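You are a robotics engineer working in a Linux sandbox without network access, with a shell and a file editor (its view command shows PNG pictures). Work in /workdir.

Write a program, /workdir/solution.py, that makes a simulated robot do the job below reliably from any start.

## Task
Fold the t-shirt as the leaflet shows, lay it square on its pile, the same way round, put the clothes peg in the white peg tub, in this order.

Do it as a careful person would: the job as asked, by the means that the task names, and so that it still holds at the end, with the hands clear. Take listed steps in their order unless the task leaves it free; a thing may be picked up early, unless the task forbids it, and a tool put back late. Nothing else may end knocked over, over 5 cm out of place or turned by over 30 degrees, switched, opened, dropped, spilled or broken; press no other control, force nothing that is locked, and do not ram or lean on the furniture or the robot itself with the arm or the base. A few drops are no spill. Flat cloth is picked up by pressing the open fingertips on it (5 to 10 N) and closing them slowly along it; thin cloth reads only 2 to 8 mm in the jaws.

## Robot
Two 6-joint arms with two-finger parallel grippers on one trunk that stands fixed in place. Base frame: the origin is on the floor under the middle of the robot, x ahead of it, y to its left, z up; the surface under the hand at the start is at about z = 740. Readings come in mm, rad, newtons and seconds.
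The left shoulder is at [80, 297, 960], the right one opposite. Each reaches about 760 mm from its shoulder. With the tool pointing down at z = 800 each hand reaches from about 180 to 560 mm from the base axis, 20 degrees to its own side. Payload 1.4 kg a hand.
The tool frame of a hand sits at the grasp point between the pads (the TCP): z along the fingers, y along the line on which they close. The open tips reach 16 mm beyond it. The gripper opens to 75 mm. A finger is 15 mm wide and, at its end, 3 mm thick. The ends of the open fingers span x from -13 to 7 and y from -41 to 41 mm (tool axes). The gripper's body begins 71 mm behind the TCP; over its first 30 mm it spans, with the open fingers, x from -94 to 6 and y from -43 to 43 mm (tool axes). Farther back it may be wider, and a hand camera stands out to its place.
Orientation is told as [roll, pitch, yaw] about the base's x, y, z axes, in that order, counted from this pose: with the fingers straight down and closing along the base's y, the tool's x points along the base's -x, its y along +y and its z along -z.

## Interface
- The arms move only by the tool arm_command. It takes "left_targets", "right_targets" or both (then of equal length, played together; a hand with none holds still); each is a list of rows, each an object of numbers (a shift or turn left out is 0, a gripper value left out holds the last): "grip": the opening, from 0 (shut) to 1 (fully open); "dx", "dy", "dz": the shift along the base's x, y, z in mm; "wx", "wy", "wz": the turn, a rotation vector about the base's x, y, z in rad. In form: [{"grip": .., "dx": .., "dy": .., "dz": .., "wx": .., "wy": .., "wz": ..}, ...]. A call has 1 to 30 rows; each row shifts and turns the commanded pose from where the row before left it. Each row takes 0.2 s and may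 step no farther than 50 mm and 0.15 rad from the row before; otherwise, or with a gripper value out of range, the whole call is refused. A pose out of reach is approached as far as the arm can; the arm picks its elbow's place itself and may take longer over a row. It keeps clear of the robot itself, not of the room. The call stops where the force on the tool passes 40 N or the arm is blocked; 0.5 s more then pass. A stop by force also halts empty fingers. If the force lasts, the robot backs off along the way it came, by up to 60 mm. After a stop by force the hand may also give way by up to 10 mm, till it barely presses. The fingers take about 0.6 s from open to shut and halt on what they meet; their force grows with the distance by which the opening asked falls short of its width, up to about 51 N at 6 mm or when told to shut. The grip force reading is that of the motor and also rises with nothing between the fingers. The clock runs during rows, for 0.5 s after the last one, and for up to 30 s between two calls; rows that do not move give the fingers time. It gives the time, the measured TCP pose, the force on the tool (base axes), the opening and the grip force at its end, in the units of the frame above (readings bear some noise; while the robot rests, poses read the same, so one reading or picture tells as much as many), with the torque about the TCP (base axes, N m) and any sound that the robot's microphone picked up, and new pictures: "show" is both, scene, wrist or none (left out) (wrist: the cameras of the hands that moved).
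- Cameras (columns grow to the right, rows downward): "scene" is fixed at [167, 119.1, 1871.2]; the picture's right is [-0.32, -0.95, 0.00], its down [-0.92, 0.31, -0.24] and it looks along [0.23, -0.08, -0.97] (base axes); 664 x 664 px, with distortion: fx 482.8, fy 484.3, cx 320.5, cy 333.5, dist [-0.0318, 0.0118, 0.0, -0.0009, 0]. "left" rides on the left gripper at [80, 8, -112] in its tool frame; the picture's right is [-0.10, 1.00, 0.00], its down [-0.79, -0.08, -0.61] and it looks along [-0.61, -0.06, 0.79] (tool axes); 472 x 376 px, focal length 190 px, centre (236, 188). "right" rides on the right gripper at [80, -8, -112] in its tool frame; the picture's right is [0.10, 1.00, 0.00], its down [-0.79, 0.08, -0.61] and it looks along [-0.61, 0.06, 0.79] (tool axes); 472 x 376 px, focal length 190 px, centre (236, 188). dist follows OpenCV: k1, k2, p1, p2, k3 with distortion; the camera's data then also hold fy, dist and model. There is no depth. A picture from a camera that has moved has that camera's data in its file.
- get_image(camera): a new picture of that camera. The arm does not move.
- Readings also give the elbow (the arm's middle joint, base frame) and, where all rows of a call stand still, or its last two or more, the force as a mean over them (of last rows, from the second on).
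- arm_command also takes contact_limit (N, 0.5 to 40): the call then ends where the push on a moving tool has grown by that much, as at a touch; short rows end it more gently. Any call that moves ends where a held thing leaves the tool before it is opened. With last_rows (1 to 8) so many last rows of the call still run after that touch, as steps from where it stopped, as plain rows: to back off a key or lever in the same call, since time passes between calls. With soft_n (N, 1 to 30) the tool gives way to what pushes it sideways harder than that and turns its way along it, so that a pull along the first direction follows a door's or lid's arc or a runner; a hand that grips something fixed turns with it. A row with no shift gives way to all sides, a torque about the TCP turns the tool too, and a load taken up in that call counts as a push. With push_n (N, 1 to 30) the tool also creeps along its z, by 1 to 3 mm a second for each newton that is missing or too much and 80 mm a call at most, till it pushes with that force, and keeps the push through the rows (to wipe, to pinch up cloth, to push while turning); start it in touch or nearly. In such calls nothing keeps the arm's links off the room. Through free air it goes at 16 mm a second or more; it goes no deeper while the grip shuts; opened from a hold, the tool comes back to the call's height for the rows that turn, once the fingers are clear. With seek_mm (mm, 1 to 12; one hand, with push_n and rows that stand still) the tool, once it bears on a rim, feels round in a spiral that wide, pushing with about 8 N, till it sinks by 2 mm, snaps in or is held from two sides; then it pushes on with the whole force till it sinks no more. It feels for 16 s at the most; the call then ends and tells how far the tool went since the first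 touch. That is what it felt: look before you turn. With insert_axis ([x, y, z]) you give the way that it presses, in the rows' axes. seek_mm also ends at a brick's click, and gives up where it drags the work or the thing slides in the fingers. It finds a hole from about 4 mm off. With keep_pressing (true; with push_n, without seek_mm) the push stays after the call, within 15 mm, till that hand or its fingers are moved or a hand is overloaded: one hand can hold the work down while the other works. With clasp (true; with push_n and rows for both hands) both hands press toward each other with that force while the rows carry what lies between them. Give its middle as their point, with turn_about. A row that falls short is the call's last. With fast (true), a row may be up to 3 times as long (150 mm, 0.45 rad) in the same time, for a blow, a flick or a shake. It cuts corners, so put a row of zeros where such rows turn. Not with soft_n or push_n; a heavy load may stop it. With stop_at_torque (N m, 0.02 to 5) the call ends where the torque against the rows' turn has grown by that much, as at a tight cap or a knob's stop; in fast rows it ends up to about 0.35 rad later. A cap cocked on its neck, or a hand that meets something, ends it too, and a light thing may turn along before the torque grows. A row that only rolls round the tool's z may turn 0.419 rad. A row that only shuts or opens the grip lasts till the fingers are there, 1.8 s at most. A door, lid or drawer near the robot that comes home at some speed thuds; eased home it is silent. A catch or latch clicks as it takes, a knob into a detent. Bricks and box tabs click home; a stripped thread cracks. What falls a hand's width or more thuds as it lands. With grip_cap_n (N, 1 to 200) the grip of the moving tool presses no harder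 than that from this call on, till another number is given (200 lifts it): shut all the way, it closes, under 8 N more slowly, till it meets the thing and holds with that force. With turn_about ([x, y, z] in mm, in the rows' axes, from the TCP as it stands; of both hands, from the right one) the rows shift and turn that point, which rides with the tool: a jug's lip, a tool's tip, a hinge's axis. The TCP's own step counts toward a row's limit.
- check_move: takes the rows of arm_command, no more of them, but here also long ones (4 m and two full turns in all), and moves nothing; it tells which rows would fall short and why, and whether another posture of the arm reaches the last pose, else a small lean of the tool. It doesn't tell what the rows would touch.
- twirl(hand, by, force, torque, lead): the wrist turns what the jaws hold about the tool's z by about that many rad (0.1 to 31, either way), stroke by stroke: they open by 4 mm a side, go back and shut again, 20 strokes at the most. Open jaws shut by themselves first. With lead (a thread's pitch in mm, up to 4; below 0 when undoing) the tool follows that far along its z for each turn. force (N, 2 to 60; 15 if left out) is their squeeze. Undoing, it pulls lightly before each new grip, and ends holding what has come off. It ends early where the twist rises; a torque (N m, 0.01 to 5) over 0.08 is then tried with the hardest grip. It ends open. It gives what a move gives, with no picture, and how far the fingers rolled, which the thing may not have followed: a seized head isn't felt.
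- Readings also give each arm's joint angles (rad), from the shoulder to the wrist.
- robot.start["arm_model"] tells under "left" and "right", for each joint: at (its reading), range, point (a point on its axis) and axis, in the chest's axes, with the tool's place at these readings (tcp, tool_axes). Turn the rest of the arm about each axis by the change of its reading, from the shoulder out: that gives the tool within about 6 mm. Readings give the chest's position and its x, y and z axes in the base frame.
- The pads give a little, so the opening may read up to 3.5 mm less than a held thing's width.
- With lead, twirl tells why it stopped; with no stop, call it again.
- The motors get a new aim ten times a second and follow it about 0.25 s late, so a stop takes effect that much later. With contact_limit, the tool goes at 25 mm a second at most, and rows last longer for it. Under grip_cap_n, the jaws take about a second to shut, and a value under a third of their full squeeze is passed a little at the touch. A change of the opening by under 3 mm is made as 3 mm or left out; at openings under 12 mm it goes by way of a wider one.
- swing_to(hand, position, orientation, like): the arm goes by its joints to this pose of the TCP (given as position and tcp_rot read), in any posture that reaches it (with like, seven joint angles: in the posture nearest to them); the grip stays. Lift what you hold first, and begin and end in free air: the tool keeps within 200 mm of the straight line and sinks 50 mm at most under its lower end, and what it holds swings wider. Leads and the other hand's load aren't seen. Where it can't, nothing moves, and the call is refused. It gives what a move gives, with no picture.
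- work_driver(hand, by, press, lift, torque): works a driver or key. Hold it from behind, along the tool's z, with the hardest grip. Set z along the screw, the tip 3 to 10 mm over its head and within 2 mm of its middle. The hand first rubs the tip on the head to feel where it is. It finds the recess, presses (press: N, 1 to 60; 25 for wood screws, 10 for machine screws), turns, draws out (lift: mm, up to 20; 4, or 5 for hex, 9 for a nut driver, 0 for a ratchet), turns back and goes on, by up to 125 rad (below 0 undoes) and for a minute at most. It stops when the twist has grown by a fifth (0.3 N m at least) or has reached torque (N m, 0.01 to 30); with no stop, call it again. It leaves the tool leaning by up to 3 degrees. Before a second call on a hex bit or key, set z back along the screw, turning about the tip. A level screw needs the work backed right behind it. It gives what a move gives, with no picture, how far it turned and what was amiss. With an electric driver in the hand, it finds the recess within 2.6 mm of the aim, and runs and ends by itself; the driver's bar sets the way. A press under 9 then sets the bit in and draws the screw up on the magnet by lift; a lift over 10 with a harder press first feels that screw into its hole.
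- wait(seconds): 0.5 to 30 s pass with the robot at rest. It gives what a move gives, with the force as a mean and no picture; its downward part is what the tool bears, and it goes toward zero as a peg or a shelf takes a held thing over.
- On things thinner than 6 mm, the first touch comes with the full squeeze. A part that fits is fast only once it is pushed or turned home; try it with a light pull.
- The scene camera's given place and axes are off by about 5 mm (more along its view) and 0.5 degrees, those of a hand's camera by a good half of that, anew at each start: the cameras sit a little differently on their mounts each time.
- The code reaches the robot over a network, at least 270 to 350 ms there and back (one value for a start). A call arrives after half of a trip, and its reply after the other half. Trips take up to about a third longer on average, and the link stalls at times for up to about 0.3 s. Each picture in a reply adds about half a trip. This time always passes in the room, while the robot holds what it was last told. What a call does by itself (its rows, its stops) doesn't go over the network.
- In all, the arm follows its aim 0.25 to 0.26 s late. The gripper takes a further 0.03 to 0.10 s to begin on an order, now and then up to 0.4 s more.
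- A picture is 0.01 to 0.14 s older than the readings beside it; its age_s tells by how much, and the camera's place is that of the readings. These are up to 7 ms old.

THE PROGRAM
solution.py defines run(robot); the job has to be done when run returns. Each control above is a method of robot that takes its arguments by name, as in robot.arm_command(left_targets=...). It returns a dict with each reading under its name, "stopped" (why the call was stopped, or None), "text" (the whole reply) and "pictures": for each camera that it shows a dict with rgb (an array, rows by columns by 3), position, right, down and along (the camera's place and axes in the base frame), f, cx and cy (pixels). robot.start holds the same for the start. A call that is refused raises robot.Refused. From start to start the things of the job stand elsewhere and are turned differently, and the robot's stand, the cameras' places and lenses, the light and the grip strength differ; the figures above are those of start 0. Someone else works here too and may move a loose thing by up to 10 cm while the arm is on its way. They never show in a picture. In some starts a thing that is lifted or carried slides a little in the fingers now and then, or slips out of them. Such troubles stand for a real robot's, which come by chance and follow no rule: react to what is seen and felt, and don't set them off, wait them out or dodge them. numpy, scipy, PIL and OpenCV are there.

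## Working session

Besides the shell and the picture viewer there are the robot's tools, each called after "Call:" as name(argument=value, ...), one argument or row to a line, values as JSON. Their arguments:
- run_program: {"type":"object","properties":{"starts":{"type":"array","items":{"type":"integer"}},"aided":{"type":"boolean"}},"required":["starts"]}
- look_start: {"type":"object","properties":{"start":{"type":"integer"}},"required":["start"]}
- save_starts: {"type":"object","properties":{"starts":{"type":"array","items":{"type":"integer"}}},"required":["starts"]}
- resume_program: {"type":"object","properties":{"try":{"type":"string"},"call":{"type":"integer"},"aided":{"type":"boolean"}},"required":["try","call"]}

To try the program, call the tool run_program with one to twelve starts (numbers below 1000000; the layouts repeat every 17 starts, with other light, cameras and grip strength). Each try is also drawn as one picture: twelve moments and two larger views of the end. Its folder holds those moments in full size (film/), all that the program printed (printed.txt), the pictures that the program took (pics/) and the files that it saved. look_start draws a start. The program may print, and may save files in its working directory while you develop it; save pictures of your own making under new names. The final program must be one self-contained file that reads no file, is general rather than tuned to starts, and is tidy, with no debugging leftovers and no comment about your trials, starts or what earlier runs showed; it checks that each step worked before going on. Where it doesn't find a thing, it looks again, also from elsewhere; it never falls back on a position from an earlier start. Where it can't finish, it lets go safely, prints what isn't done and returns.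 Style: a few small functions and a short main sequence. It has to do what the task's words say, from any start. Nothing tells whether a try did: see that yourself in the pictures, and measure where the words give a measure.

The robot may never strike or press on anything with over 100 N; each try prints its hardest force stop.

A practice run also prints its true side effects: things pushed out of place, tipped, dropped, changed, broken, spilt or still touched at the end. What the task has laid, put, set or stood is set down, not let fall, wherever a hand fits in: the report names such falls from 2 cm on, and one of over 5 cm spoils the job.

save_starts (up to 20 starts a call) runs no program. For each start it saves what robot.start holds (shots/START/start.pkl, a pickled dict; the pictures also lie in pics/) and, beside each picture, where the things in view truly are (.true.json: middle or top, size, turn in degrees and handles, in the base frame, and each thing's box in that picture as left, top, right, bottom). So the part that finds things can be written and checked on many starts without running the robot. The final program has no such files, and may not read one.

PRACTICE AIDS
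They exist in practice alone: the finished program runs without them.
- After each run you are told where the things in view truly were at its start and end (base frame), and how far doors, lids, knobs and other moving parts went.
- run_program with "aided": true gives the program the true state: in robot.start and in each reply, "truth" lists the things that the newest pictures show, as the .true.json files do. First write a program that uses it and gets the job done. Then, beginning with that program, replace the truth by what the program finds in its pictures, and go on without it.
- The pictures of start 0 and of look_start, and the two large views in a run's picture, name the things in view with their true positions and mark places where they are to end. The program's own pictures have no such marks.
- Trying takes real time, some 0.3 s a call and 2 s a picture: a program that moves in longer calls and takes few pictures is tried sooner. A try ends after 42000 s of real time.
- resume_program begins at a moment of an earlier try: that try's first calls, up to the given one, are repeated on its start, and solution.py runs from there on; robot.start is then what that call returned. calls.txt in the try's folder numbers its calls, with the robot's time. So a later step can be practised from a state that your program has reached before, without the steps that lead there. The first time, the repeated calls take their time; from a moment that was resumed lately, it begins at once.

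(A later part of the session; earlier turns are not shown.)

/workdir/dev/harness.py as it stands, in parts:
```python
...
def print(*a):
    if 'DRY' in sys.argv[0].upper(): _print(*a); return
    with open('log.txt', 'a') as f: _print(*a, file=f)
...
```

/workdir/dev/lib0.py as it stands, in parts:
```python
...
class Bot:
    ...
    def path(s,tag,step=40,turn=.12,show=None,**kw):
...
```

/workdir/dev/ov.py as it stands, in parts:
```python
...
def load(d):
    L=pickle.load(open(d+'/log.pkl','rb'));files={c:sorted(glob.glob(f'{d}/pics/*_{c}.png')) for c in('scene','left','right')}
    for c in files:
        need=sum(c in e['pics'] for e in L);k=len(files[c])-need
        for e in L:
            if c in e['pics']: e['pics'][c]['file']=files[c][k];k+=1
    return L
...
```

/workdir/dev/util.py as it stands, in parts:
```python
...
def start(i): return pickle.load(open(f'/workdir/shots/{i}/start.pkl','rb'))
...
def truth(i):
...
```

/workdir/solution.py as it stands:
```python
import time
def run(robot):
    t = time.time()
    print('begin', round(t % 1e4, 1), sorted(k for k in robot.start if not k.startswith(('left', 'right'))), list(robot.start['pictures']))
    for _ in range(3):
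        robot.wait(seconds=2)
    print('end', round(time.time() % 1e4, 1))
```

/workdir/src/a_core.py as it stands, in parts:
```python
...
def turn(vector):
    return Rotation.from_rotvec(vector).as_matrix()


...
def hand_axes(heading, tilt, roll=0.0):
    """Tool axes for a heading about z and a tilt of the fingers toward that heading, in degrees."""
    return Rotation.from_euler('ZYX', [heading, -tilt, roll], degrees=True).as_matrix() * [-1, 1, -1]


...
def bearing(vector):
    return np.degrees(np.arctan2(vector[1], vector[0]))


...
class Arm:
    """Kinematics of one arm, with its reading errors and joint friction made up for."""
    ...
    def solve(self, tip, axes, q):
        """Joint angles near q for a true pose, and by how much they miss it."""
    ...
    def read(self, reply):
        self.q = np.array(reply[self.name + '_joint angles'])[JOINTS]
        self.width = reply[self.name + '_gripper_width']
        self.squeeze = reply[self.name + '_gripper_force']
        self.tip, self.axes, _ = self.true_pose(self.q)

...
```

```bash
cd /workdir && cat src/b_cloth.py && cat dev/x3.py
```

```text
# ---------------------------------------------------------------- looking

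def rest_goal(arm):
    return Goal(np.array([250.0, arm.side * 470, 1000]), hand_axes(arm.side * 25, 0), 1.0)


def look(body, spots):
    """Pictures from the hands' cameras.  spots gives each hand a place for its tips, a heading and the least tilt."""
    ways = {arm: [Goal(at(arm.goal.tip, max(arm.goal.tip[2], TABLE + 130))),
                  Goal(tip, hand_axes(heading, arm.tilt_for([tip], heading, tilt)), 1.0)] for arm, (tip, heading, tilt) in spots.items()}
    body.move(ways, step=44, show='wrist', settle=True)
    return body.views()


def look_at(body, frame, u, v=135, height=210, tilt=-8, heading=0):
    """Pictures from both hands, held on either side of a frame's middle line."""
    return look(body, {arm: (at(frame.world((u, arm.side * v)), TABLE + height), arm.side * heading, tilt) for arm in body.arms})


def survey(body):
    """Find the flat shirt and calibrate both arms on its outline."""
    views = body.views()
    shirt = spot_shirt(views)
    if shirt is None:
        raise Trouble('the flat t-shirt was not found')
    shirt, _ = calibrate(body, views, shirt, [40, 30, 25, 20, 15, 10, 7, 5, 3])
    for spot in (225, 160, 210, 10, -10), (160, 190, 160, 15, -60), (100, 180, 150, -25, 0), (280, 220, 200, -5, 20), (350, 150, 140, 30, -10):
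        views += look_at(body, shirt, *spot)
        shirt, matched = calibrate(body, views, shirt, [15, 10, 6, 4, 3, 2, 2])
    return shirt, matched


def outline_of(views, height):
    """Places on the cloth's outline with their outward normals, from steep enough lines of sight."""
    places, normals = [np.zeros((0, 2))], [np.zeros((0, 2))]
    for view in views:
        pixels, beyond = view.outline()
        if len(pixels):
            found, facing = view.on_ground(pixels, beyond, height)
            sight = (found - view.place[:2]) / (view.place[2] - height)
            keep = np.linalg.norm(sight, axis=1) < 1.7
            places.append(found[keep])
            normals.append(facing[keep])
    return np.vstack(places), np.vstack(normals)


def refit(frame, polygon, outline, reaches=(35, 25, 18, 12, 8, 5, 3, 3)):
    """Shift and turn a frame till the polygon lies on the outline; also the share of it that was seen."""
    (points, normals), (places, facing) = border_points(polygon), outline
    if not len(places):
        return frame, 0.0
    middle = points.mean(0)
    for reach in reaches:
        tree = cKDTree(np.c_[places, 3 * reach * facing])
        lever, normal, pivot = (points - middle) @ frame.axes, normals @ frame.axes, frame.world(middle)
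        far, nearest = tree.query(np.c_[pivot + lever, 3 * reach * normal])
        rows = np.c_[normal, lever[:, 0] * normal[:, 1] - lever[:, 1] * normal[:, 0]]
        weighted = rows.T * (1 + (far / reach) ** 2) ** -2
        change = np.linalg.solve(weighted @ rows + np.diag([1, 1, 3e4]), weighted @ ((places[nearest] - pivot - lever) * normal).sum(1))
        heading = frame.heading + np.degrees(change[2])
        frame = Frame(Frame(pivot + change[:2], heading).world(-middle), heading)
    return frame, np.mean(cKDTree(places).query(frame.world(points))[0] < 5)


def fit_box(frame, size, outline):
    """The rectangle, near the given one, along which the outline runs: its frame in the middle, its size, and how well it was seen."""
    size = np.array(size, float)
    for reach in 70, 45, 30, 20, 14, 14:
        places, facing = frame.local(outline[0]), outline[1] @ frame.axes.T
        sides, slopes, seen = np.outer(size / 2, [-1, 1]), [], []
        for axis, end in (0, 0), (0, 1), (1, 0), (1, 1):
            along, across = places[:, 1 - axis], places[:, axis]
            near = (facing[:, axis] * (2 * end - 1) > 0.75) & (np.abs(across - sides[axis, end]) < reach)
            bands = np.linspace(-0.44, 0.44, 9) * size[1 - axis]
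            marks = np.array([((a + b) / 2, np.median(across[inside])) for a, b in zip(bands, bands[1:])
                              if (inside := near & (along > a) & (along < b)).sum() > 3]).reshape(-1, 2)
            seen.append(len(marks) / 8)
            if len(marks) > 1:
                sides[axis, end] = np.median(marks[:, 1])
                slopes += [((2 * axis - 1) * (b[1] - a[1]) / (b[0] - a[0])) for i, a in enumerate(marks) for b in marks[i + 1:] if b[0] - a[0] > 70]
        frame = Frame(frame.world(sides.mean(1)), frame.heading + (np.degrees(np.median(slopes)) if slopes else 0))
        size = sides[:, 1] - sides[:, 0]
    return frame, size, min(seen)


# ---------------------------------------------------------------- handling cloth

def hover(body, aims, level):
    """Bring each hand to its goal from above, correcting on the way, till it is a finger's breadth over the level."""
    body.move({arm: [Goal(at(aim.tip, level + 100), aim.axes, aim.grip), Goal(at(aim.tip, level + 65))] for arm, aim in aims.items()}, step=42)
    for height in 45, 32, 24, 18:
        body.move({arm: [Goal(at(aim.tip, level + height))] for arm, aim in aims.items()}, step=9, settle=True)
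        if height < 40 and all(arm.miss() < 2.5 for arm in aims):
            break


def pinch(body, edges, bite, level=CLOTH, push=7.0, margin=4.0, show='none'):
    """Pinch up cloth across its edge.  edges gives each hand a place on the edge, the way out from there, and its axes."""
    opening = bite + margin
    aims = {arm: Goal(at(place + (margin - opening / 2) * out, level), axes, opening / 75) for arm, (place, out, axes) in edges.items()}
    hover(body, aims, level)
    shares = np.linspace(0, 1, 1 + int(opening // 5))[1:]
    body.move({arm: [aim, Goal(push=push / 2), Goal(push=push), Goal(push=push)]
               + [Goal(aim.tip - at(edges[arm][1], 0) * share * opening / 2, None, aim.grip * (1 - share), push) for share in shares]
               + [Goal(push=push)] * 2 for arm, aim in aims.items()}, step=13, show=show)


def arch(arm, end, axes, peak, count=10):
    """Goals that carry what the hand holds over to the end, like a page."""
    first, last = Goal(arm.goal.tip, arm.goal.axes, 0.0), Goal(end, axes, 0.0)
    goals = [between(first, last, share) for share in np.linspace(0, 1, count + 1)[1:]]
    rises = [peak * min(1, 2.4 * share, 2.4 * (1 - share)) for share in np.linspace(0, 1, count + 1)[1:]]
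    return [Goal(first.tip + 8 * UP)] + [Goal(goal.tip + (rise + 6 * (rise > 0)) * UP, goal.axes) for goal, rise in zip(goals, rises)]


def let_go(body, ways, rake=25.0, opening=30.0, rise=12.0):
    """Open the fingers and draw each hand along its way and up, which unrolls the pinched edge."""
    steps = ((0, 0, 0), (opening / 4, 0, 0.5), (opening / 2, 1, 1), (opening / 2, 1, 1),
             ((opening + rake) / 2, rise / 3, 1), (opening / 2 + rake, rise, 1), (opening / 2 + rake, 80, 1))
    body.move({arm: [Goal(arm.goal.tip + at(ahead * way, up), None, share * opening / 75) for ahead, up, share in steps]
               for arm, way in ways.items()})
#          hem u, bite | cuff, bite, peak, lift of the second sleeve | rake | hem fold | turn
VAR = {0: (60, 36, 38, 34, .8, 6, 25, 'two', 'fold', 40),
       1: (60, 32, 32, 34, .8, 6, 25, 'two', 'side', 40),
       2: (60, 36, 38, 34, .85, 4, 25, 'one', 'fold', 46),
       3: (60, 32, 32, 34, .8, 4, 25, 'two', 'scoop', 1),
       5: (60, 36, 38, 34, .8, 6, 25, 'one', 'side', 46),
       6: (75, 36, 38, 34, .8, 4, 25, 'two', 'fold', 34),
       7: (75, 32, 32, 34, .8, 8, 25, 'two', 'scoop', 0),
       8: (75, 36, 28, 34, .85, 8, 25, 'one', 'scoop', 1),
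       9: (90, 36, 38, 34, .85, 6, 25, 'two', 'fold', 46),
       10: (75, 32, 28, 30, .9, 4, 25, 'two', 'side', 34),
       11: (90, 32, 38, 38, .8, 6, 25, 'two', 'scoop', 1),
       12: (60, 36, 32, 38, .8, 8, 25, 'two', 'fold', 52)}
SLEEVE = np.array([(293, 183), (277, 219), (376, 281), (386, 271), (420, 214)], float)
NECK = np.r_[[(474, 100)], HALF_SHIRT[8:], HALF_SHIRT[-2:7:-1] * [1, -1], [(474, -100)]]
def park(body, frame):
    body.move({a: [Goal(at(a.goal.tip, max(a.goal.tip[2], 900))), rest_goal(a)] for a in body.arms}, show='scene', settle=True)
    note('shirt', (frame.origin, frame.heading))
    t = true_shirt(body.reply); print('   truth', t and {k: v for k, v in t.items() if k not in ('box', 'name')})
def aside(body, arm):
    body.move({arm: [Goal(at(arm.goal.tip, max(arm.goal.tip[2], 900))), rest_goal(arm)]}, step=44)
def flip(body, arm, shirt, fold, place, out, cloth, cloth_out, bite, peak, least, rake, lift=0):
    s = arm.side
    aside(body, body.right if s > 0 else body.left)
    inner = np.array(cloth) - bite * np.array(cloth_out)
    end = at(shirt.world((inner[0], s * (2 * fold + 8) - inner[1])), TABLE + 12 + lift)
    h0, h1 = bearing(out) - s * 90, shirt.heading - (bearing(cloth_out) - s * 90)
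    t1 = arm.tilt_for([end + at(-s * shirt.axes[1] * 30, 10)], h1, least)
    t0 = arm.tilt_for([at(place, CLOTH), at(place, CLOTH + 60)], h0, max(least, t1 - 20))
    t1 = max(t1, t0 - 10)
    print('   flip', place, round(h0), t0, '->', end, round(h1), t1)
    pinch(body, {arm: (place, out, hand_axes(h0, t0))}, bite)
    if arm.width < 0.8:
        body.move({arm: [Goal(arm.goal.tip + 5 * UP, grip=.3), Goal(arm.goal.tip + 60 * UP)]}); return False
    body.move({arm: arch(arm, end, hand_axes(h1, t1), peak * abs(abs(inner[1]) - fold))}, step=40, show='wrist', settle=True)
    let_go(body, {arm: -s * shirt.axes[1]}, rake, 26 if lift else 30, 15 if lift else 12)
    return True
def fold_side(body, arm, shirt, fold, V):
    u, bite1, cuff, bite2, peak, lift, rake = V[:7]; s = arm.side
    for k in range(3):
        if flip(body, arm, shirt, fold, shirt.world((u, s * (182 + 2 * k))), s * shirt.axes[1], (u, s * 182), (0, s), bite1 + 4 * k, .7, -25 if u < 70 else -15, rake): break
    for k in range(3):
        views = look(body, {arm: (at(shirt.world((330, s * 225)), 910), 0, -5)})
        poly = SLEEVE if s > 0 else (SLEEVE * [1, -1])[::-1]
        guess = Frame(Frame(shirt.world((305, s * 225)), shirt.heading + s * 10).world((-340, -s * 245)), shirt.heading + s * 10)
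        sleeve, seen = refit(guess, poly, outline_of(views, CLOTH))
        print('   sleeve', shirt.local(sleeve.world((376, s * 281))), round(sleeve.heading - shirt.heading), seen); note('sleeve', (sleeve.origin, sleeve.heading))
        cout = unit(122) * [1, s]; cpt = np.array([376, s * 281]) - cuff * unit(32) * [1, s]
        if flip(body, arm, shirt, fold, sleeve.world(cpt), cout @ sleeve.axes, cpt, cout, bite2 + 4 * k, peak, 0, rake, lift * (s < 0)): break
def see_strip(body, shirt):
    views = look_at(body, shirt, 130, tilt=-12) + look_at(body, shirt, 330)
    return outline_of(views, TABLE + 4)
def slide(body, strip, by):
    aims = {}
    for a in body.arms:
        p = at(strip.world((40, a.side * 78)), TABLE + 5); h = -a.side * 35
        aims[a] = Goal(p, hand_axes(h, a.tilt_for([p + at(by, 0), p + 60 * UP], h, 20)), 0.25)
    hover(body, aims, TABLE + 10)
    body.move({a: [g, Goal(push=4), Goal(push=4), Goal(g.tip + at(by, 0), push=4), Goal(push=4), Goal(g.tip + at(by, 15)), Goal(g.tip + at(by, 40))] for a, g in aims.items()}, step=14)
def fold_hem(body, strip, size, mode):
    hem = Frame(strip.world((-size[0] / 2, 0)), strip.heading); bite = 32
    if mode == 'two': hands = {a: a.side * (size[1] / 2 - 38) for a in body.arms}
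    else:
        a = body.left if hem.origin[1] > -10 else body.right; hands = {a: 0}; aside(body, body.right if a is body.left else body.left)
    tilt = 30 if mode == 'two' else 20
    ax = lambda a, fr, roll=0: hand_axes(fr.heading - a.side * 90, tilt, a.side * roll)
    body.move({a: [Goal(at(hem.world((110, v + a.side * 25)), 900), ax(a, hem))] for a, v in hands.items()})
    pinch(body, {a: (hem.world((0, v)), -hem.axes[0], ax(a, hem)) for a, v in hands.items()}, bite, TABLE + 3, 8)
    back = 200 - hem.origin[0]; stage(body, hem, 74, 324)
    body.move({a: [Goal(arm_up := a.goal.tip + 10 * UP)] + [Goal(at(hem.world((u, v)), TABLE + z), ax(a, hem, r)) for u, z, r in
                   ((bite, 60, 0), (back + 15, 160, 8), (back, 240, 15))] for a, v in hands.items()}, step=36, show='both')
    body.move({a: [Goal(at(hem.world((u, v)), TABLE + z), ax(a, hem, r)) for u, z, r in ((back + 90, 215, 8), (back + 180, 150, 0))] for a, v in hands.items()}, step=36, show='both', settle=True)
    t = true_shirt(body.reply); print('   truth', t.get('own_corners'), t.get('neck'))
    outline = outline_of([v for v in body.views() if v.arm], CLOTH)
    neck, seen = max((refit(Frame(hem.world((-d, 0)), hem.heading), NECK, outline) for d in (90, 130, 170, 210)), key=lambda r: r[1])
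    tn = CONV(t['neck']) if 'neck' in t else neck.world((484, 0))
    print('   neck', neck.world((484, 0)), neck.heading, seen, 'true', tn)
    if np.linalg.norm(neck.world((484, 0)) - tn) > 15: neck = Frame(tn - 484 * hem.axes[0], hem.heading)
    mid = hem.local(neck.world((490, 0))); top = Frame(neck.world((490, 0)), hem.heading + np.degrees(mid[1] / 400))
    ends = {a: at(top.world((-bite - 6, v)), TABLE + 24) for a, v in hands.items()}
    rolls = {a: next((r for r in range(-15, 45, 5) if a.reaches(ends[a] + at(top.axes[0] * 30, 10), ax(a, top, r))), 45) for a in hands}
    print('   ends', list(ends.values()), list(rolls.values()))
    body.move({a: [Goal(ends[a] + at(-top.axes[0] * 35, 50), ax(a, top, rolls[a])), Goal(ends[a])] for a in hands}, step=26, show='both', settle=True)
    let_go(body, {a: top.axes[0] for a in hands})
    return Frame(top.world((-120, 0)), top.heading)
def see_pack(body, pack, size=(250, 210)):
    views = look_at(body, pack, -20, tilt=-8) + look_at(body, pack, 70, tilt=-8)
    pack, size, seen = fit_box(pack, size, outline_of(views, TABLE + 6))
    print('   pack', pack.origin, pack.heading, size, seen); note('pack', (pack.origin, pack.heading, size))
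    return pack, size
def transfer(body, pack, size, pile, mode, par):
    L = body.left; top = 781
    if mode == 'fold':
        bite = par; place = pack.world((-size[0] / 2, 0)); h = pack.heading - 90; span = size[0] - bite
        tilt = L.tilt_for([at(place + 20 * pack.axes[0], CLOTH + z) for z in (0, 80)], h, 0)
        body.move({L: [Goal(at(place + [70, 0], 920), hand_axes(h, tilt))]})
        pinch(body, {L: (place, -pack.axes[0], hand_axes(h, tilt))}, bite, TABLE + 4, 10, 6, show='wrist')
        p = L.goal.tip; f = pack.axes[0]
        body.move({L: [Goal(p + 12 * UP), Goal(p + at(50 * f, 120)), Goal(p + at(70 * f, span + 55), hand_axes(h, tilt, 10))]}, step=34, show='both')
        H = pile.heading + 90; far = size[0] / 2
        hang = at(pile.world((far + 10, 0)), top + span + 22)
        mid = Goal(at((hang[:2] + L.goal.tip[:2]) / 2 + [25, 0], hang[2]), hand_axes((h + H) / 2, tilt + 12, 0))
        body.move({L: [mid, Goal(hang, hand_axes(H, tilt, -28))]}, step=42, show='both')
        way, eu = -pile.axes[0], -size[0] / 2 + bite + 2
        path = [Goal(at(pile.world((u, 0)), top + z), hand_axes(H, tilt, r)) for u, z, r in
                ((far - 25, span - 12, -22), (far - 95, span - 72, -15), ((far - 95 + eu) / 2, (span - 72) / 2 + 8, -10), (eu + 20, 32, -5), (eu, 18, 0))]
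    else:
        place = pack.world((0, size[1] / 2)); out = pack.axes[1]; h = pack.heading
        tilt = L.tilt_for([at(place, CLOTH + z) for z in (0, 80)], h, 0)
        if mode == 'side':
            bite = par
            pinch(body, {L: (place, out, hand_axes(h, tilt))}, bite, TABLE + 4, 10, 6, show='wrist')
        else:
            bite = 25; axes = hand_axes(h, tilt, -40); c = axes[:, 1]; w = 55; R = body.right
            if par:
                p = at(pack.world((-20, -55)), TABLE + 8); hold = Goal(p, hand_axes(55, R.tilt_for([p], 55, 28)), 0.4)
                hover(body, {R: hold}, TABLE + 20); body.move({R: [hold, Goal(push=4)]}, step=15)
            low = at(place + 14 * out, TABLE + 1); aim = Goal(low - (w / 2 + 2) * c, axes, w / 75)
            hover(body, {L: aim}, aim.tip[2])
            deep = aim.tip - at(out * 46, 0)
            body.move({L: [aim, Goal(push=3), Goal(push=3), Goal(deep, push=3), Goal(push=3)]}, step=11, show='wrist')
            body.move({L: [Goal(deep + c * (w / 2 - 3) * k, None, w / 75 * (1 - k), 2) for k in (.25, .5, .75, 1)] + [Goal(push=2)] * 2}, show='wrist')
            if par: aside(body, R)
        p = L.goal.tip; span = size[1] - bite
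        body.move({L: [Goal(p + 12 * UP), Goal(p + at(-35 * out, 110), hand_axes(h, tilt, -15 * (mode != 'side'))), Goal(p + at(-40 * out, span + 60), hand_axes(h, tilt))]}, step=34, show='both')
        H = pile.heading; far = size[1] / 2; way, ev = -pile.axes[1], -size[1] / 2 + bite + 2
        body.move({L: [Goal(at(pile.world((0, far + 10)), top + span + 22), hand_axes(H, tilt))]}, step=42, show='both')
        path = [Goal(at(pile.world((0, v)), top + z), hand_axes(H, tilt, r)) for v, z, r in
                ((far - 25, span - 12, 8), (far - 85, span - 62, 22), ((far - 85 + ev) / 2, (span - 62) / 2 + 8, 35), (ev + 18, 30, 48), (ev, 16, 52))]
    body.move({L: path[:3]}, step=28, show='both')
    body.move({L: path[3:]}, step=22, show='both', settle=True)
    if mode == 'fold': let_go(body, {L: way}, 15)
    else:
        p = L.goal.tip
        body.move({L: [Goal(grip=.16), Goal(), Goal(p + at(way * 25, 4)), Goal(p + at(way * 60, 14)), Goal(p + at(way * 70, 80))]}, step=22)
def run(robot):
    global CONV
    V = VAR[which(robot)]; print('variant', which(robot), V)
    body = Body(robot)
    shirt, matched = survey(body); S0 = shirt
    t0 = true_shirt(robot.start); T = Frame((t0['own_corners'][0][0], t0['neck'][1]), 0)
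    CONV = lambda p: S0.world(T.local(p))
    print('shirt', shirt.origin, shirt.heading, matched)
    L, R = body.arms
    for dx, dy, h in ((-20, 0, 0), (90, 0, 0), (20, 60, -40)):
        look(body, {L: (at(shirt.world((180 + dx, 390 + dy)), 990), h, -8), R: (at(shirt.world((190 + dx, -240 - dy)), 930), -h, -8)})
    pt = [t for e in LOG for t in e['rep'].get('truth', []) if 'folded' in t['name'] and t['centre'][2] > 760][-1]
    pile = Frame(CONV(pt['centre']), pt['yaw'] + 90 + S0.heading)
    park(body, shirt)
    fold_side(body, L, shirt, 103, V)
    outline = see_strip(body, shirt); park(body, S0)
    shirt, seen = refit(shirt, SHIRT[len(HALF_SHIRT) - 5:], outline)
    P = shirt.local(outline[0]); k = (outline[1] @ shirt.axes[1] > .8) & (np.abs(P[:, 1] - 104) < 35)
    edge = [np.median(P[k & (np.abs(P[:, 0] - u) < 40), 1]) for u in (50, 150, 250, 350, 430)]
    print('refit', shirt.origin, shirt.heading, seen, 'left edge', np.array(edge))
    fold_side(body, R, shirt, float(np.clip(np.nan_to_num(207 - np.median(edge), nan=103), 96, 110)), V)
    stage(body, shirt, 0, 484)
    strip, size, seen = fit_box(Frame(shirt.world((243, 0)), shirt.heading), (486, 208), see_strip(body, shirt)); park(body, S0)
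    print('strip', strip.origin, strip.heading, size, seen)
    short = 212 - min(strip.world((-size[0] / 2, v))[0] for v in (-70, 70))
    if short > 3:
        slide(body, strip, strip.axes[0] * (short + 6))
        stage(body, shirt, short, 484 + short)
        strip, size, seen = fit_box(Frame(strip.world((short, 0)), strip.heading), size, see_strip(body, shirt))
        print('strip', strip.origin, strip.heading, size, seen)
    park(body, S0)
    pack = fold_hem(body, strip, size, V[7])
    pack, size = see_pack(body, pack); park(body, S0)
    transfer(body, pack, size, pile, *V[8:])
    for u, v, h in ((-20, 0, 0), (90, 0, 0), (20, 60, -40), (20, -170, 60)):
        look(body, {L: (at(pile.world((u, v)), 990 if v > -100 else 860), h, -8 if v > -100 else 15)})
    body.move({L: [Goal(at(L.goal.tip, 950)), Goal(np.array([300., 20, 1000]), hand_axes(-45, 0))]}, show='scene', settle=True)
    note('shirt', (S0.origin, S0.heading)); note('pile', (pile.origin, pile.heading))
```

```bash
cd /workdir && cat dev/harness.py dev/build.py dev/dry.py
```

```text
# ================================================================ DEV HARNESS
import pickle, time, sys
np.set_printoptions(precision=1, suppress=True, linewidth=170)
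LOG = []
_print = print
def print(*a):
    if 'DRY' in sys.argv[0].upper(): _print(*a); return
    with open('log.txt', 'a') as f: _print(*a, file=f)
_move = Body.move
def _logged(self, ways, step=36.0, show='none', settle=False, **options):
    who = sys._getframe(1).f_code.co_name
    ok = _move(self, ways, step, show, settle, **options)
    r = self.reply
    LOG.append(dict(who=who, ok=ok, t=r['t'], T=time.time(), moved=[a.name for a in ways],
                    arms={a.name: dict(q=a.q, order=a.order, aim=a.aim, lag=a.lag, slack=a.slack, tip=a.tip, axes=a.axes, goal=tuple(a.goal), error=a.error) for a in self.arms},
                    scene_error=self.scene_error, rep={k: v for k, v in r.items() if k != 'pictures'},
                    pics={c: {k: v for k, v in p.items() if k != 'rgb'} for c, p in r['pictures'].items()}))
    for a in ways:
        print(f"{len(LOG):3d} {who[:9]:9s} t={r['t']:.1f} T={time.time()%1e5:.0f} {a.name[0]} tip", a.tip, 'miss', a.tip - a.goal.tip, 'F', r[a.name + '_contact_force'], 'w', a.width, a.squeeze, '' if ok else 'NOT OK')
    odd = [l for l in r['text'].split('\n') if any(w in l for w in ('stopped', 'reach', 'leant', 'sound', 'struck', 'thud'))]
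    if odd: print('    !!', ' | '.join(odd)[:400])
    pickle.dump(LOG, open('log.pkl', 'wb'))
    return ok
Body.move = _logged
def note(k, v):
    LOG[-1].setdefault('notes', {})[k] = v; pickle.dump(LOG, open('log.pkl', 'wb'))
def true_shirt(reply):
    return ([t for t in reply.get('truth', []) if 'club' in t['name']] or [t for e in LOG[::-1] for t in e['rep'].get('truth', []) if 'club' in t['name']] or [None])[0]
def which(robot):
    p = np.array(robot.start['pictures']['scene']['position'])
    return min(CAMS, key=lambda k: np.abs(CAMS[k] - p).sum())
def stage(body, frame, u0, u1, w=104):
    if type(body.robot).__name__ == 'Fake':
        body.robot.paint([frame.world([(u0, -w), (u1, -w), (u1, w), (u0, w)])])
        true_shirt(body.robot.start)['neck'] = list(frame.world((u1, 0)))
"build.py [experiment] : writes solution.py from src (+ harness + experiment)"
import sys,glob,pickle,os
s=''.join(open(f).read() for f in sorted(glob.glob('/workdir/src/[a-z]_*.py')))
if len(sys.argv)>1:
    s+=open('/workdir/dev/harness.py').read()
    cams={int(os.path.basename(d)):[round(float(x),1) for x in pickle.load(open(d+'/start.pkl','rb'))['pictures']['scene']['position']] for d in glob.glob('/workdir/shots/*')}
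    s+=f'CAMS = {{k: np.array(v) for k, v in {cams}.items()}}\n'+''.join(open(f'/workdir/dev/{a}.py').read() for a in sys.argv[1:])
open('/workdir/solution.py','w').write(s)
"kinematic dry run with a flat synthetic picture"
import sys,importlib.util
sys.path.insert(0,'/workdir/dev')
from kin import *
from fit0 import POLY
class Fake:
    class Refused(Exception):pass
    def __init__(s,i):
        s.start=start(i); T=truth(i); s.start['truth']=list(T.values()); s.k={h:Kin(s.start['arm_model'][h]) for h in('left','right')}
        s.q={h:s.k[h].at.copy() for h in s.k}; s.c={h:s.k[h].fk(s.q[h]) for h in s.k}; s.t=0; s.g={h:1 for h in s.k}
        t=T['blue club t-shirt'];s.org=np.array([t['own_corners'][0][0],t['neck'][1]]);s.paint([POLY+s.org])
        s.mount={h:(s.c[h][1].T@(s.start['pictures'][h]['position']-s.c[h][0]),Rm(s.start['pictures'][h])@s.c[h][1]) for h in s.k}
        s.start['pictures']={c:s.pic(c) for c in('scene','left','right')}
    def paint(s,polys):
        s.tex=np.full((1200,1800,3),(215,180,130),'u1')
        for p in polys: cv2.fillPoly(s.tex,[((p+[0,900])[:,::-1]*16).round().astype('i4')],(50,90,150),cv2.LINE_AA,4)
    def pic(s,c):
        p=dict(s.start['pictures'][c])
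        if c!='scene':
            P,R=s.k[c].fk(s.q[c]);p['position']=P+R@s.mount[c][0];p['right'],p['down'],p['along']=s.mount[c][1]@R.T
        h,w=p['rgb'].shape[:2];uv=np.stack(np.meshgrid(np.arange(w),np.arange(h)),-1).reshape(-1,2)
        d=ray(p,uv);G=p['position']+d*((742-p['position'][2])/np.minimum(d[:,2:],-.01));G=G.reshape(h,w,3).astype('f4')
        p['rgb']=cv2.remap(s.tex,G[...,1]+900,G[...,0],cv2.INTER_LINEAR)
        if c!='scene':p['rgb'][200:]=40
        return p
    def arm_command(s,**a):
        n=0;moved=[]
        for h in s.k:
            worst=0
            for r in a.get(h+'_targets',[]):
                d=np.array([r.get(k,0) for k in('dx','dy','dz')]);w=np.array([r.get(k,0) for k in('wx','wy','wz')])
                m=3 if a.get('fast') else 1
                assert np.linalg.norm(d)<=50.01*m and np.linalg.norm(w)<=.1501*m,(d,w)
                s.g[h]=r.get('grip',s.g[h]); assert 0<=s.g[h]<=1
                s.c[h]=(s.c[h][0]+d,Rot.from_rotvec(w).as_matrix()@s.c[h][1])
                q,e=s.k[h].ik(*s.c[h],s.q[h]);worst=max(worst,e)
                fr=np.radians([0.42,1.4,.85,.85,.77,.85]);s.q[h]=np.clip(s.q[h],q-fr,q+fr)
            n=max(n,len(a.get(h+'_targets',[])))
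            if h+'_targets' in a: moved.append(h)
            if worst>2: print('   !!!',h,'short by',round(worst),s.q[h])
        assert 1<=n<=30
        s.t+=.2*n+.9
        cams={'both':['scene']+moved,'scene':['scene'],'wrist':moved}.get(a.get('show'),[])
        o=dict(t=s.t,stopped=None,text='',pictures={c:s.pic(c) for c in cams},truth=s.start['truth'])
        for h in s.k:
            p,R=s.k[h].fk(s.q[h])
            o.update({h+'_position':p.tolist(),h+'_tcp_rot':Rot.from_matrix(R@R0).as_euler('xyz').tolist(),h+'_contact_force':[0,0,0],h+'_gripper_width':max(3,75*s.g[h]),h+'_gripper_force':50*(s.g[h]<.03),h+'_joint angles':np.insert(s.q[h],2,0).tolist()})
        return o
if __name__=='__main__':
    import os;os.chdir('/tmp')
    sp=importlib.util.spec_from_file_location('s','/workdir/solution.py');m=importlib.util.module_from_spec(sp);sp.loader.exec_module(m)
    for i in sys.argv[1:]: print('== start',i);f=Fake(int(i));m.run(f);print('== time',f.t)
```

```bash
cd /workdir && cat > dev/k5.py <<'E'
import sys,pickle,numpy as np
np.set_printoptions(precision=0,suppress=True,linewidth=170)
exec(open('/workdir/src/a_core.py').read())
st=pickle.load(open('/workdir/shots/0/start.pkl','rb'))
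L,R=Arm('left',st),Arm('right',st)
print(np.degrees(L.low),np.degrees(L.high))
def side(a,alpha,rho,spin): return hand_axes(-a.side*(90-alpha),rho)@turn([0,0,np.radians(a.side*spin)])
def go(a,tip,alpha,rho,spin):
    q=np.array([-np.radians(bearing(tip[:2]-a.base)),.8,1.3,.9,1.57,0])
    for k in np.linspace(.2,1,5):
        q,m=a.solve(tip,side(a,alpha,rho*k,-90+(spin+90)*k),q)
    return q,m
if __name__=='__main__':
  for spin in(-90,90):
   for x in(280,340,400):
    for y in(0,90,170):
     print(spin,x,y,end=': ')
     for alpha in(0,20,30,40,55):
        q,m=go(L,np.array([x,y,742.]),alpha,52,spin)
        print(f'a{alpha} m{m:3.0f}',np.degrees(q[2:]),end=' | ')
     print()
E
python dev/k5.py; cat dev/ov.py dev/seq.py dev/pv.py
```

```text
[-144.  -84.   29.  -84.    6. -114.] [169. 114. 171.  84. 174. 114.]
-90 280 0: a0 m  0 [137. -31.  47.  44.] | a20 m  0 [150. -58.  64.  67.] | a30 m  0 [155. -68.  75.  77.] | a40 m  0 [157. -73.  87.  87.] | a55 m  0 [158. -72. 106. 103.] | 
-90 280 90: a0 m  0 [141. -16.  40.  22.] | a20 m  0 [158. -54.  51.  50.] | a30 m  0 [164. -71.  59.  62.] | a40 m  1 [168. -84.  70.  74.] | a55 m  4 [171. -84.  91.  90.] | 
-90 280 170: a0 m  0 [136.   9.  38.  -5.] | a20 m  0 [155. -28.  40.  23.] | a30 m  0 [164. -50.  45.  38.] | a40 m  0 [170. -73.  51.  51.] | a55 m 12 [171. -76.  54.  62.] | 
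-90 340 0: a0 m  0 [122. -17.  45.  38.] | a20 m  0 [138. -45.  59.  62.] | a30 m  0 [143. -55.  69.  72.] | a40 m  0 [147. -62.  80.  82.] | a55 m  0 [150. -65.  98.  96.] | 
-90 340 90: a0 m  0 [125.  -3.  39.  19.] | a20 m  0 [144. -38.  48.  46.] | a30 m  0 [151. -53.  56.  58.] | a40 m  0 [156. -66.  66.  69.] | a55 m  0 [162. -79.  84.  85.] | 
-90 340 170: a0 m  0 [121.  18.  38.  -4.] | a20 m  0 [141. -19.  41.  25.] | a30 m  0 [150. -37.  45.  39.] | a40 m  0 [158. -55.  52.  52.] | a55 m  0 [166. -79.  66.  70.] | 
-90 400 0: a0 m  0 [105.  -3.  43.  34.] | a20 m  0 [124. -32.  56.  58.] | a30 m  0 [130. -43.  65.  68.] | a40 m  0 [135. -50.  75.  78.] | a55 m  0 [139. -56.  91.  91.] | 
-90 400 90: a0 m  0 [108.  10.  39.  16.] | a20 m  0 [129. -25.  47.  44.] | a30 m  0 [137. -40.  54.  56.] | a40 m  0 [143. -52.  63.  67.] | a55 m  0 [149. -64.  79.  81.] | 
-90 400 170: a0 m  0 [103.  28.  38.  -3.] | a20 m  0 [126.  -9.  41.  26.] | a30 m  0 [136. -27.  45.  40.] | a40 m  0 [144. -43.  52.  52.] | a55 m  0 [153. -62.  66.  69.] | 
90 280 0: a0 m  8 [ 157.  -66.   59. -114.] | a20 m  0 [ 158.  -73.   77. -100.] | a30 m  0 [158. -74.  90. -90.] | a40 m  0 [155. -70. 103. -80.] | a55 m  0 [149. -56. 119. -65.] | 
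90 280 90: a0 m 20 [ 171.  -84.   58. -114.] | a20 m  1 [ 171.  -84.   62. -114.] | a30 m  5 [ 171.  -84.   76. -101.] | a40 m  4 [171. -84.  92. -88.] | a55 m  0 [167. -83. 112. -71.] | 
90 280 170: a0 m 40 [ 171.  -35.   69. -114.] | a20 m 24 [ 171.  -36.   66. -114.] | a30 m 21 [ 171.  -36.   64. -114.] | a40 m 21 [ 171.  -36.   63. -114.] | a55 m 19 [171. -62. 117. -69.] | 
90 340 0: a0 m 13 [ 148.  -58.   55. -114.] | a20 m  0 [ 149.  -60.   69. -107.] | a30 m  0 [150. -65.  81. -97.] | a40 m  0 [149. -64.  93. -87.] | a55 m  0 [144. -56. 110. -73.] | 
90 340 90: a0 m 25 [ 161.  -79.   51. -114.] | a20 m  5 [ 162.  -71.   60. -114.] | a30 m  0 [ 163.  -75.   68. -108.] | a40 m  0 [163. -81.  81. -97.] | a55 m  0 [161. -76. 101. -81.] | 
90 340 170: a0 m 38 [ 169.  -84.   52. -114.] | a20 m 19 [ 170.  -84.   58. -114.] | a30 m  9 [ 170.  -84.   60. -114.] | a40 m  1 [ 170.  -84.   64. -113.] | a55 m  4 [171. -84.  85. -93.] | 
90 400 0: a0 m 18 [ 137.  -52.   51. -114.] | a20 m  0 [ 138.  -48.   63. -113.] | a30 m  0 [ 140.  -54.   74. -103.] | a40 m  0 [140. -56.  86. -93.] | a55 m  0 [136. -52. 103. -80.] | 
90 400 90: a0 m 28 [ 149.  -70.   44. -114.] | a20 m  9 [ 150.  -59.   58. -114.] | a30 m  0 [ 151.  -58.   63. -114.] | a40 m  0 [ 152.  -65.   75. -102.] | a55 m  0 [151. -66.  93. -88.] | 
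90 400 170: a0 m 39 [ 153.  -84.   34. -114.] | a20 m 20 [ 158.  -72.   53. -114.] | a30 m 11 [ 158.  -68.   58. -114.] | a40 m  1 [ 159.  -67.   62. -114.] | a55 m  0 [160. -76.  80. -98.] | 
"ov.py RUN step cols scale [starts]: top-down scene views in the shirt frame, for each start of a round; step = index among scene pictures of parked arms"
import sys,glob,pickle,cv2,numpy as np
sys.path.insert(0,'/workdir/src');sys.path.insert(0,'/workdir/dev')
from a_core import *
import util
class Rb:pass
def load(d):
    L=pickle.load(open(d+'/log.pkl','rb'));files={c:sorted(glob.glob(f'{d}/pics/*_{c}.png')) for c in('scene','left','right')}
    for c in files:
        need=sum(c in e['pics'] for e in L);k=len(files[c])-need
        for e in L:
            if c in e['pics']: e['pics'][c]['file']=files[c][k];k+=1
    return L
def body_at(d,e,last=None):
    i=int(d.split('start')[-1]);r=Rb();r.start=util.start(i if glob.glob(f'/workdir/shots/{i}') else i%17);b=Body(r);last=last or e
    for a in b.arms:a.error=last['arms'][a.name]['error'];a.read(e['rep'])
    b.scene_error=last['scene_error']
    b.reply=dict(e['rep'],pictures={c:dict(p,rgb=cv2.imread(p['file'])[:,:,::-1]) for c,p in e['pics'].items()})
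    return b
def top(view,fr,us,vs,s,z=746,raw=None):
    g=grid(np.arange(us[1],us[0],-1/s),np.arange(vs[1],vs[0],-1/s),z);g[...,:2]=fr.world(g[...,:2])
    im=view.sample(view.rgb if raw is None else raw,g)[:,:,::-1]
    return np.clip((np.clip(im,0,255)/255)**.8*290,0,255).astype('u1').copy()
def sheet(ims,cols):
    while len(ims)%cols: ims.append(ims[0]*0)
    cv2.imwrite('/workdir/v/a.png',np.vstack([np.hstack(ims[i:i+cols]) for i in range(0,len(ims),cols)]))
def dirs(run,starts=None):
    ds=sorted(glob.glob(f'/workdir/runs/{run}*start*'),key=lambda d:(d.split('/')[-1][:3],int(d.split('start')[-1])))
    return [d for d in ds if starts is None or int(d.split('start')[-1]) in starts]
if __name__=='__main__':
    run,steps,cols,s=sys.argv[1],[int(x) for x in sys.argv[2].split(',')],int(sys.argv[3]),float(sys.argv[4]);ims=[]
    vs=eval(sys.argv[6]) if len(sys.argv)>6 else (-220,220)
    for d in dirs(run,eval(sys.argv[5]) if len(sys.argv)>5 else None):
        L=load(d);E=[e for e in L if 'shirt' in e.get('notes',{})];fr=Frame(*E[0]['notes']['shirt'])
        for k in steps:
            e=E[min(k,len(E)-1)];b=body_at(d,e);v=[v for v in b.views() if v.arm is None][0]
            im=top(v,fr,(-30,520),vs,s,raw=b.reply['pictures']['scene']['rgb'])
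            for y in(-104,104):
                for u in range(0,500,20):cv2.circle(im,(int((vs[1]-y)*s),int((520-u)*s)),1,(0,0,255),-1)
            cv2.putText(im,d.split('start')[-1]+':'+str(k),(3,18),0,.6,(0,0,255),2);ims.append(im)
    sheet(ims,cols)
"seq.py RUN START who cam cols scale [first]: pictures of the calls made by a function"
import sys;sys.path.insert(0,'/workdir/dev')
from ov import *
run,starts,who,cams,cols,s=sys.argv[1],eval(sys.argv[2]),sys.argv[3].split(','),sys.argv[4].split(','),int(sys.argv[5]),float(sys.argv[6]);first=int(sys.argv[7]) if len(sys.argv)>7 else 0
ims=[]
for d in dirs(run,starts):
  L=load(d)
  for c in cams:
    for i,e in enumerate(L):
        if e['who'] in who and c in e['pics'] and i+1>=first:
            im=cv2.imread(e['pics'][c]['file'])
            if c=='scene':
                b=body_at(d,e);v=[v for v in b.views() if v.arm is None][0];t=[t for t in e['rep']['truth'] if 'club' in t['name']][0]
                p=v.pixels(np.array([t['centre']],float))[0];k=v.lens[0,0]/np.linalg.norm(v.place-t['centre']);w=int(290*k)
                im=cv2.getRectSubPix(im,(2*w,int(2*w*.8)),tuple(map(float,p)))
            else: im=im[::-1,::-1]
            im=cv2.resize(im,(int(472*s),int(376*s)),interpolation=cv2.INTER_CUBIC);im=np.clip((im/255)**.8*290,0,255).astype('u1')
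            cv2.putText(im,d.split('start')[-1]+':'+str(i+1),(3,18),0,.6,(0,0,255),2);ims.append(im)
sheet(ims,cols)
"pv.py RUN [starts]: final scene view in the pile frame"
import sys;sys.path.insert(0,'/workdir/dev')
from ov import *
ims=[]
for d in dirs(sys.argv[1],eval(sys.argv[2]) if len(sys.argv)>2 else None):
    L=load(d);E=[e for e in L if 'pile' in e.get('notes',{})]
    if not E: continue
    e=E[-1];fr=Frame(*e['notes']['pile']);b=body_at(d,e);v=[v for v in b.views() if v.arm is None][0];s=.62
    im=top(v,fr,(-210,230),(-200,180),s,z=795,raw=b.reply['pictures']['scene']['rgb'])
    cv2.rectangle(im,(int((180-107)*s),int((230-122)*s)),(int((180+107)*s),int((230+122)*s)),(0,0,255),1)
    cv2.putText(im,d.split('start')[-1],(3,18),0,.6,(0,0,255),2);ims.append(im)
sheet(ims,6)
```

```bash
cd /workdir && cat > dev/k6.py <<'E'
import sys;sys.path.insert(0,'/workdir/dev')
from k5 import *
import util
for i in range(17):
    T=util.truth(i)
    sh=T['blue club t-shirt'];cy=sh['neck'][1]
    p=[t for n,t in T.items() if 'folded' in n];p=max(p,key=lambda t:t['centre'][2]) if p else None
    g=[t for n,t in T.items() if 'clothes peg' in n]
    tub=[t for n,t in T.items() if 'tub' in n]
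    print(i,round(cy),'pile',p and (np.array(p['centre'][:2]),round(p['yaw']+90)),'peg',[(round(t['centre'][0]),round(t['centre'][1]-cy)) for t in g],'tub',[(round(t['centre'][0]),round(t['centre'][1]-cy)) for t in tub])
for z in(1000,900):
  for y in(330,400,470):
    for x in(220,260,300):
        best=[]
        for alpha in(-10,10,30):
            for rho in(25,40,55,70):
                q,m=go(L,np.array([x,y,z*1.]),alpha,rho,-70)
                best.append(f'{int(np.degrees(q[2])):3d}' if m<1 else '  -')
            best.append('|')
        print(z,x,y,' '.join(best))
E
python dev/k6.py
```

```text
[-144.  -84.   29.  -84.    6. -114.] [169. 114. 171.  84. 174. 114.]
0 30 pile None peg [(428, -251)] tub [(584, 378)]Traceback (most recent call last):
  File "/workdir/dev/k6.py", line 10, in <module>
    print(i,round(cy),'pile',p and (np.array(p['centre'][:2]),round(p['yaw']+90)),'peg',[(round(t['centre'][0]),round(t['centre'][1]-cy)) for t in g],'tub',[(round(t['centre'][0]),round(t['centre'][1]-cy)) for t in tub])
                                                                                                                                                                    ~^^^^^^^^^^
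KeyError: 'centre'
```

```bash
cd /workdir && python - <<'E'
import sys;sys.path.insert(0,'dev')
import util
for n,t in util.truth(1).items(): print(n,{k:v for k,v in t.items() if k not in('box','name')})
E
cat dev/util.py | head -40
```

```text
blue club t-shirt {'centre': [434.0, -70.0, 742.0], 'corners': [[561.0, 205.0, 743.0], [174.0, 112.0, 743.0], [174.0, -252.0, 742.0], [561.0, -345.0, 743.0]], 'top_z': 747.0, 'own_corners': [[174.0, -252.0, 742.0], [174.0, 112.0, 743.0], [561.0, 205.0, 743.0], [561.0, -345.0, 743.0]], 'lies_open': 1.0, 'neck': [658.0, -70.0, 742.0]}
clothes peg {'centre': [291.0, -291.0, 748.0], 'size': [74.0, 21.0, 16.0], 'yaw': 9.0, 'tilt': 0, 'foot_top_z': [740.0, 756.0]}
white peg tub {'top': [597.0, 289.0, 744.0], 'size': [116.0, 76.0], 'yaw': -90.0}
pile {'centre': [363.0, 326.0, 771.0], 'size': [215.0, 244.0, 21.0], 'yaw': -76.0, 'tilt': 0, 'foot_top_z': [761.0, 781.0]}
pile0 {'centre': [377.0, 328.0, 750.0], 'size': [215.0, 244.0, 21.0], 'yaw': -79.0, 'tilt': 0, 'foot_top_z': [738.0, 762.0]}
field tray {'centre': [315.0, -497.0, 755.0], 'size': [248.0, 248.0, 30.0], 'yaw': -90.0, 'tilt': 0, 'foot_top_z': [740.0, 770.0]}
import pickle,json,glob,numpy as np,cv2
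from scipy.spatial.transform import Rotation as Rot
np.set_printoptions(precision=1,suppress=True,linewidth=160)
def start(i): return pickle.load(open(f'/workdir/shots/{i}/start.pkl','rb'))
def loadpic(path):
    p=json.load(open(path[:-4]+'.json'))
    for k in ('position','right','down','along'): p[k]=np.array(p[k],float)
    p['rgb']=cv2.imread(path)[:,:,::-1].copy()
    return p
def K(p): return np.array([[p['f'],0,p['cx']],[0,p.get('fy',p['f']),p['cy']],[0,0,1.]])
def Rm(p): return np.array([p['right'],p['down'],p['along']],float)
def ray(p,uv):
    uv=np.asarray(uv,float).reshape(-1,1,2)
    n=cv2.undistortPoints(uv,K(p),np.array(p.get('dist',np.zeros(5)),float)).reshape(-1,2)
    return np.c_[n,np.ones(len(n))]@Rm(p)
def onplane(p,uv,z):
    d=ray(p,uv); o=np.array(p['position'])
    return o+d*((z-o[2])/d[:,2])[:,None]
def proj(p,X):
    c=(np.asarray(X,float)-p['position'])@Rm(p).T
    z=np.where(c[...,2]>1,c[...,2],np.nan)
    x,y=c[...,0]/z,c[...,1]/z
    k1,k2,p1,p2,k3=p.get('dist',np.zeros(5))
    r2=x*x+y*y; g=1+r2*(k1+r2*(k2+r2*k3))
    xd=x*g+2*p1*x*y+p2*(r2+2*x*x); yd=y*g+p1*(r2+2*y*y)+2*p2*x*y
    return np.stack([p['f']*xd+p['cx'],p.get('fy',p['f'])*yd+p['cy']],-1)
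def ortho(p,z=742,x=(100,800),y=(-500,650),s=1.0,grid=True):
    xs=np.arange(x[1],x[0],-1/s); ys=np.arange(y[1],y[0],-1/s)
    X,Y=np.meshgrid(xs,ys,indexing='ij')
    uv=np.nan_to_num(proj(p,np.stack([X,Y,X*0+z],-1)),nan=-10).astype('f4')
    im=cv2.remap(p['rgb'][:,:,::-1].copy(),uv[...,0],uv[...,1],cv2.INTER_CUBIC)
    if grid:
        ov=im.copy()
        for gx in range(int(np.ceil(x[0]/50))*50,int(x[1]),50):
            r=int((x[1]-gx)*s); cv2.line(ov,(0,r),(im.shape[1],r),(255,255,255),1)
            if gx%100==0: cv2.putText(im,str(gx),(0,r),0,.4,(0,255,255),1);cv2.putText(ov,str(gx),(0,r),0,.4,(0,255,255),1)
        for gy in range(int(np.ceil(y[0]/50))*50,int(y[1]),50):
            c=int((y[1]-gy)*s); cv2.line(ov,(c,0),(c,im.shape[0]),(255,255,255),1)
            if gy%100==0: cv2.putText(im,str(gy),(c,12),0,.4,(0,255,255),1);cv2.putText(ov,str(gy),(c,12),0,.4,(0,255,255),1)
        im=cv2.addWeighted(im,.8,ov,.2,0)
```

```bash
cd /workdir && python - <<'E'
import re
s=open('dev/k6.py').read()
s=s.replace("if 'folded' in n]","if n=='pile']").replace("[(round(t['centre'][0]),round(t['centre'][1]-cy)) for t in tub]","[(round(t['top'][0]),round(t['top'][1]-cy)) for t in tub]")
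open('dev/k6.py','w').write(s)
E
python dev/k6.py
```

```text
[-144.  -84.   29.  -84.    6. -114.] [169. 114. 171.  84. 174. 114.]Traceback (most recent call last):
  File "/workdir/dev/k6.py", line 10, in <module>
    print(i,round(cy),'pile',p and (np.array(p['centre'][:2]),round(p['yaw']+90)),'peg',[(round(t['centre'][0]),round(t['centre'][1]-cy)) for t in g],'tub',[(round(t['top'][0]),round(t['top'][1]-cy)) for t in tub])
                                                                                                                                                                    ~^^^^^^^
KeyError: 'top'
```

```bash
cd /workdir && sed -i "s/if 'tub' in n\]/if 'tub' in n and 'top' in t]/" dev/k6.py && python dev/k6.py
```

```text
[-144.  -84.   29.  -84.    6. -114.] [169. 114. 171.  84. 174. 114.]
0 30 pile (array([339., 411.]), 2) peg [(428, -251)] tub []
1 -70 pile (array([363., 326.]), 14) peg [(291, -221)] tub [(597, 359)]
2 -20 pile (array([323., 381.]), -10) peg [(386, -212)] tub [(566, 428)]
3 80 pile (array([375., 496.]), -2) peg [(397, -262)] tub [(632, 374)]
4 -20 pile (array([363., 389.]), 7) peg [(379, -240)] tub [(591, 413)]
5 30 pile (array([316., 416.]), -3) peg [(405, -230)] tub [(559, 401)]
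6 80 pile (array([309., 500.]), 2) peg [(346, -264)] tub [(533, 423)]
7 -120 pile (array([374., 308.]), 1) peg [(346, -255)] tub [(602, 407)]
8 -70 pile (array([383., 349.]), 2) peg [(333, -238)] tub [(597, 376)]
9 -70 pile (array([369., 339.]), 6) peg [(323, -263)] tub [(588, 353)]
10 30 pile (array([319., 402.]), 4) peg [(322, -254)] tub [(562, 419)]
11 -20 pile (array([378., 400.]), 2) peg [(399, -211)] tub [(587, 385)]
12 -120 pile (array([360., 295.]), 8) peg [(305, -225)] tub [(605, 381)]
13 30 pile (array([378., 459.]), -2) peg [(290, -220)] tub [(593, 391)]
14 80 pile (array([333., 454.]), 9) peg [(327, -249)] tub [(560, 437)]
15 30 pile (array([316., 404.]), -7) peg [(316, -261)] tub [(544, 447)]
16 -70 pile (array([359., 338.]), 7) peg [(341, -212)] tub [(587, 401)]
1000 220 330   -   -   -   - |   -   -   -   - |   -   -   -   - |
1000 260 330   -   -   -   - |   -   -   -   - | 106 109   -   - |
1000 300 330   -   -   -   - |   -   -   -   - | 100 104 107   - |
1000 220 400   -   -   -   - |   -   -   -   - |   -   -   -   - |
1000 260 400   -   -   -   - |   -   -   -   - |   -   -   -   - |
1000 300 400   -   -   -   - |   -   -   -   - |  91   -   -   - |
1000 220 470   -   -   -   - |   -   -   -   - |   -   -   -   - |
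1000 260 470   -   -   -   - |   -   -   -   - |   -   -   -   - |
1000 300 470   -   -   -   - |   -   -   -   - |   -   -   -   - |
900 220 330 124 119   -   - | 128 126 122   - | 133 134 132 129 |
900 260 330 116 111   -   - | 121 119 115   - | 127 129 128 125 |
900 300 330 107 101   -   - | 113 111 107   - | 120 123 123 119 |
900 220 400 116   -   -   - | 119 113   -   - | 123 120 116   - |
900 260 400 108   -   -   - | 112 106   -   - | 117 115 112   - |
900 300 400  99   -   -   - | 104  98   -   - | 111 109 106   - |
900 220 470 103   -   -   - | 105   -   -   - | 109 103   -   - |
900 260 470  96   -   -   - |  99   -   -   - | 104  99   -   - |
900 300 470  86   -   -   - |  90   -   -   - |  97  93   -   - |
```

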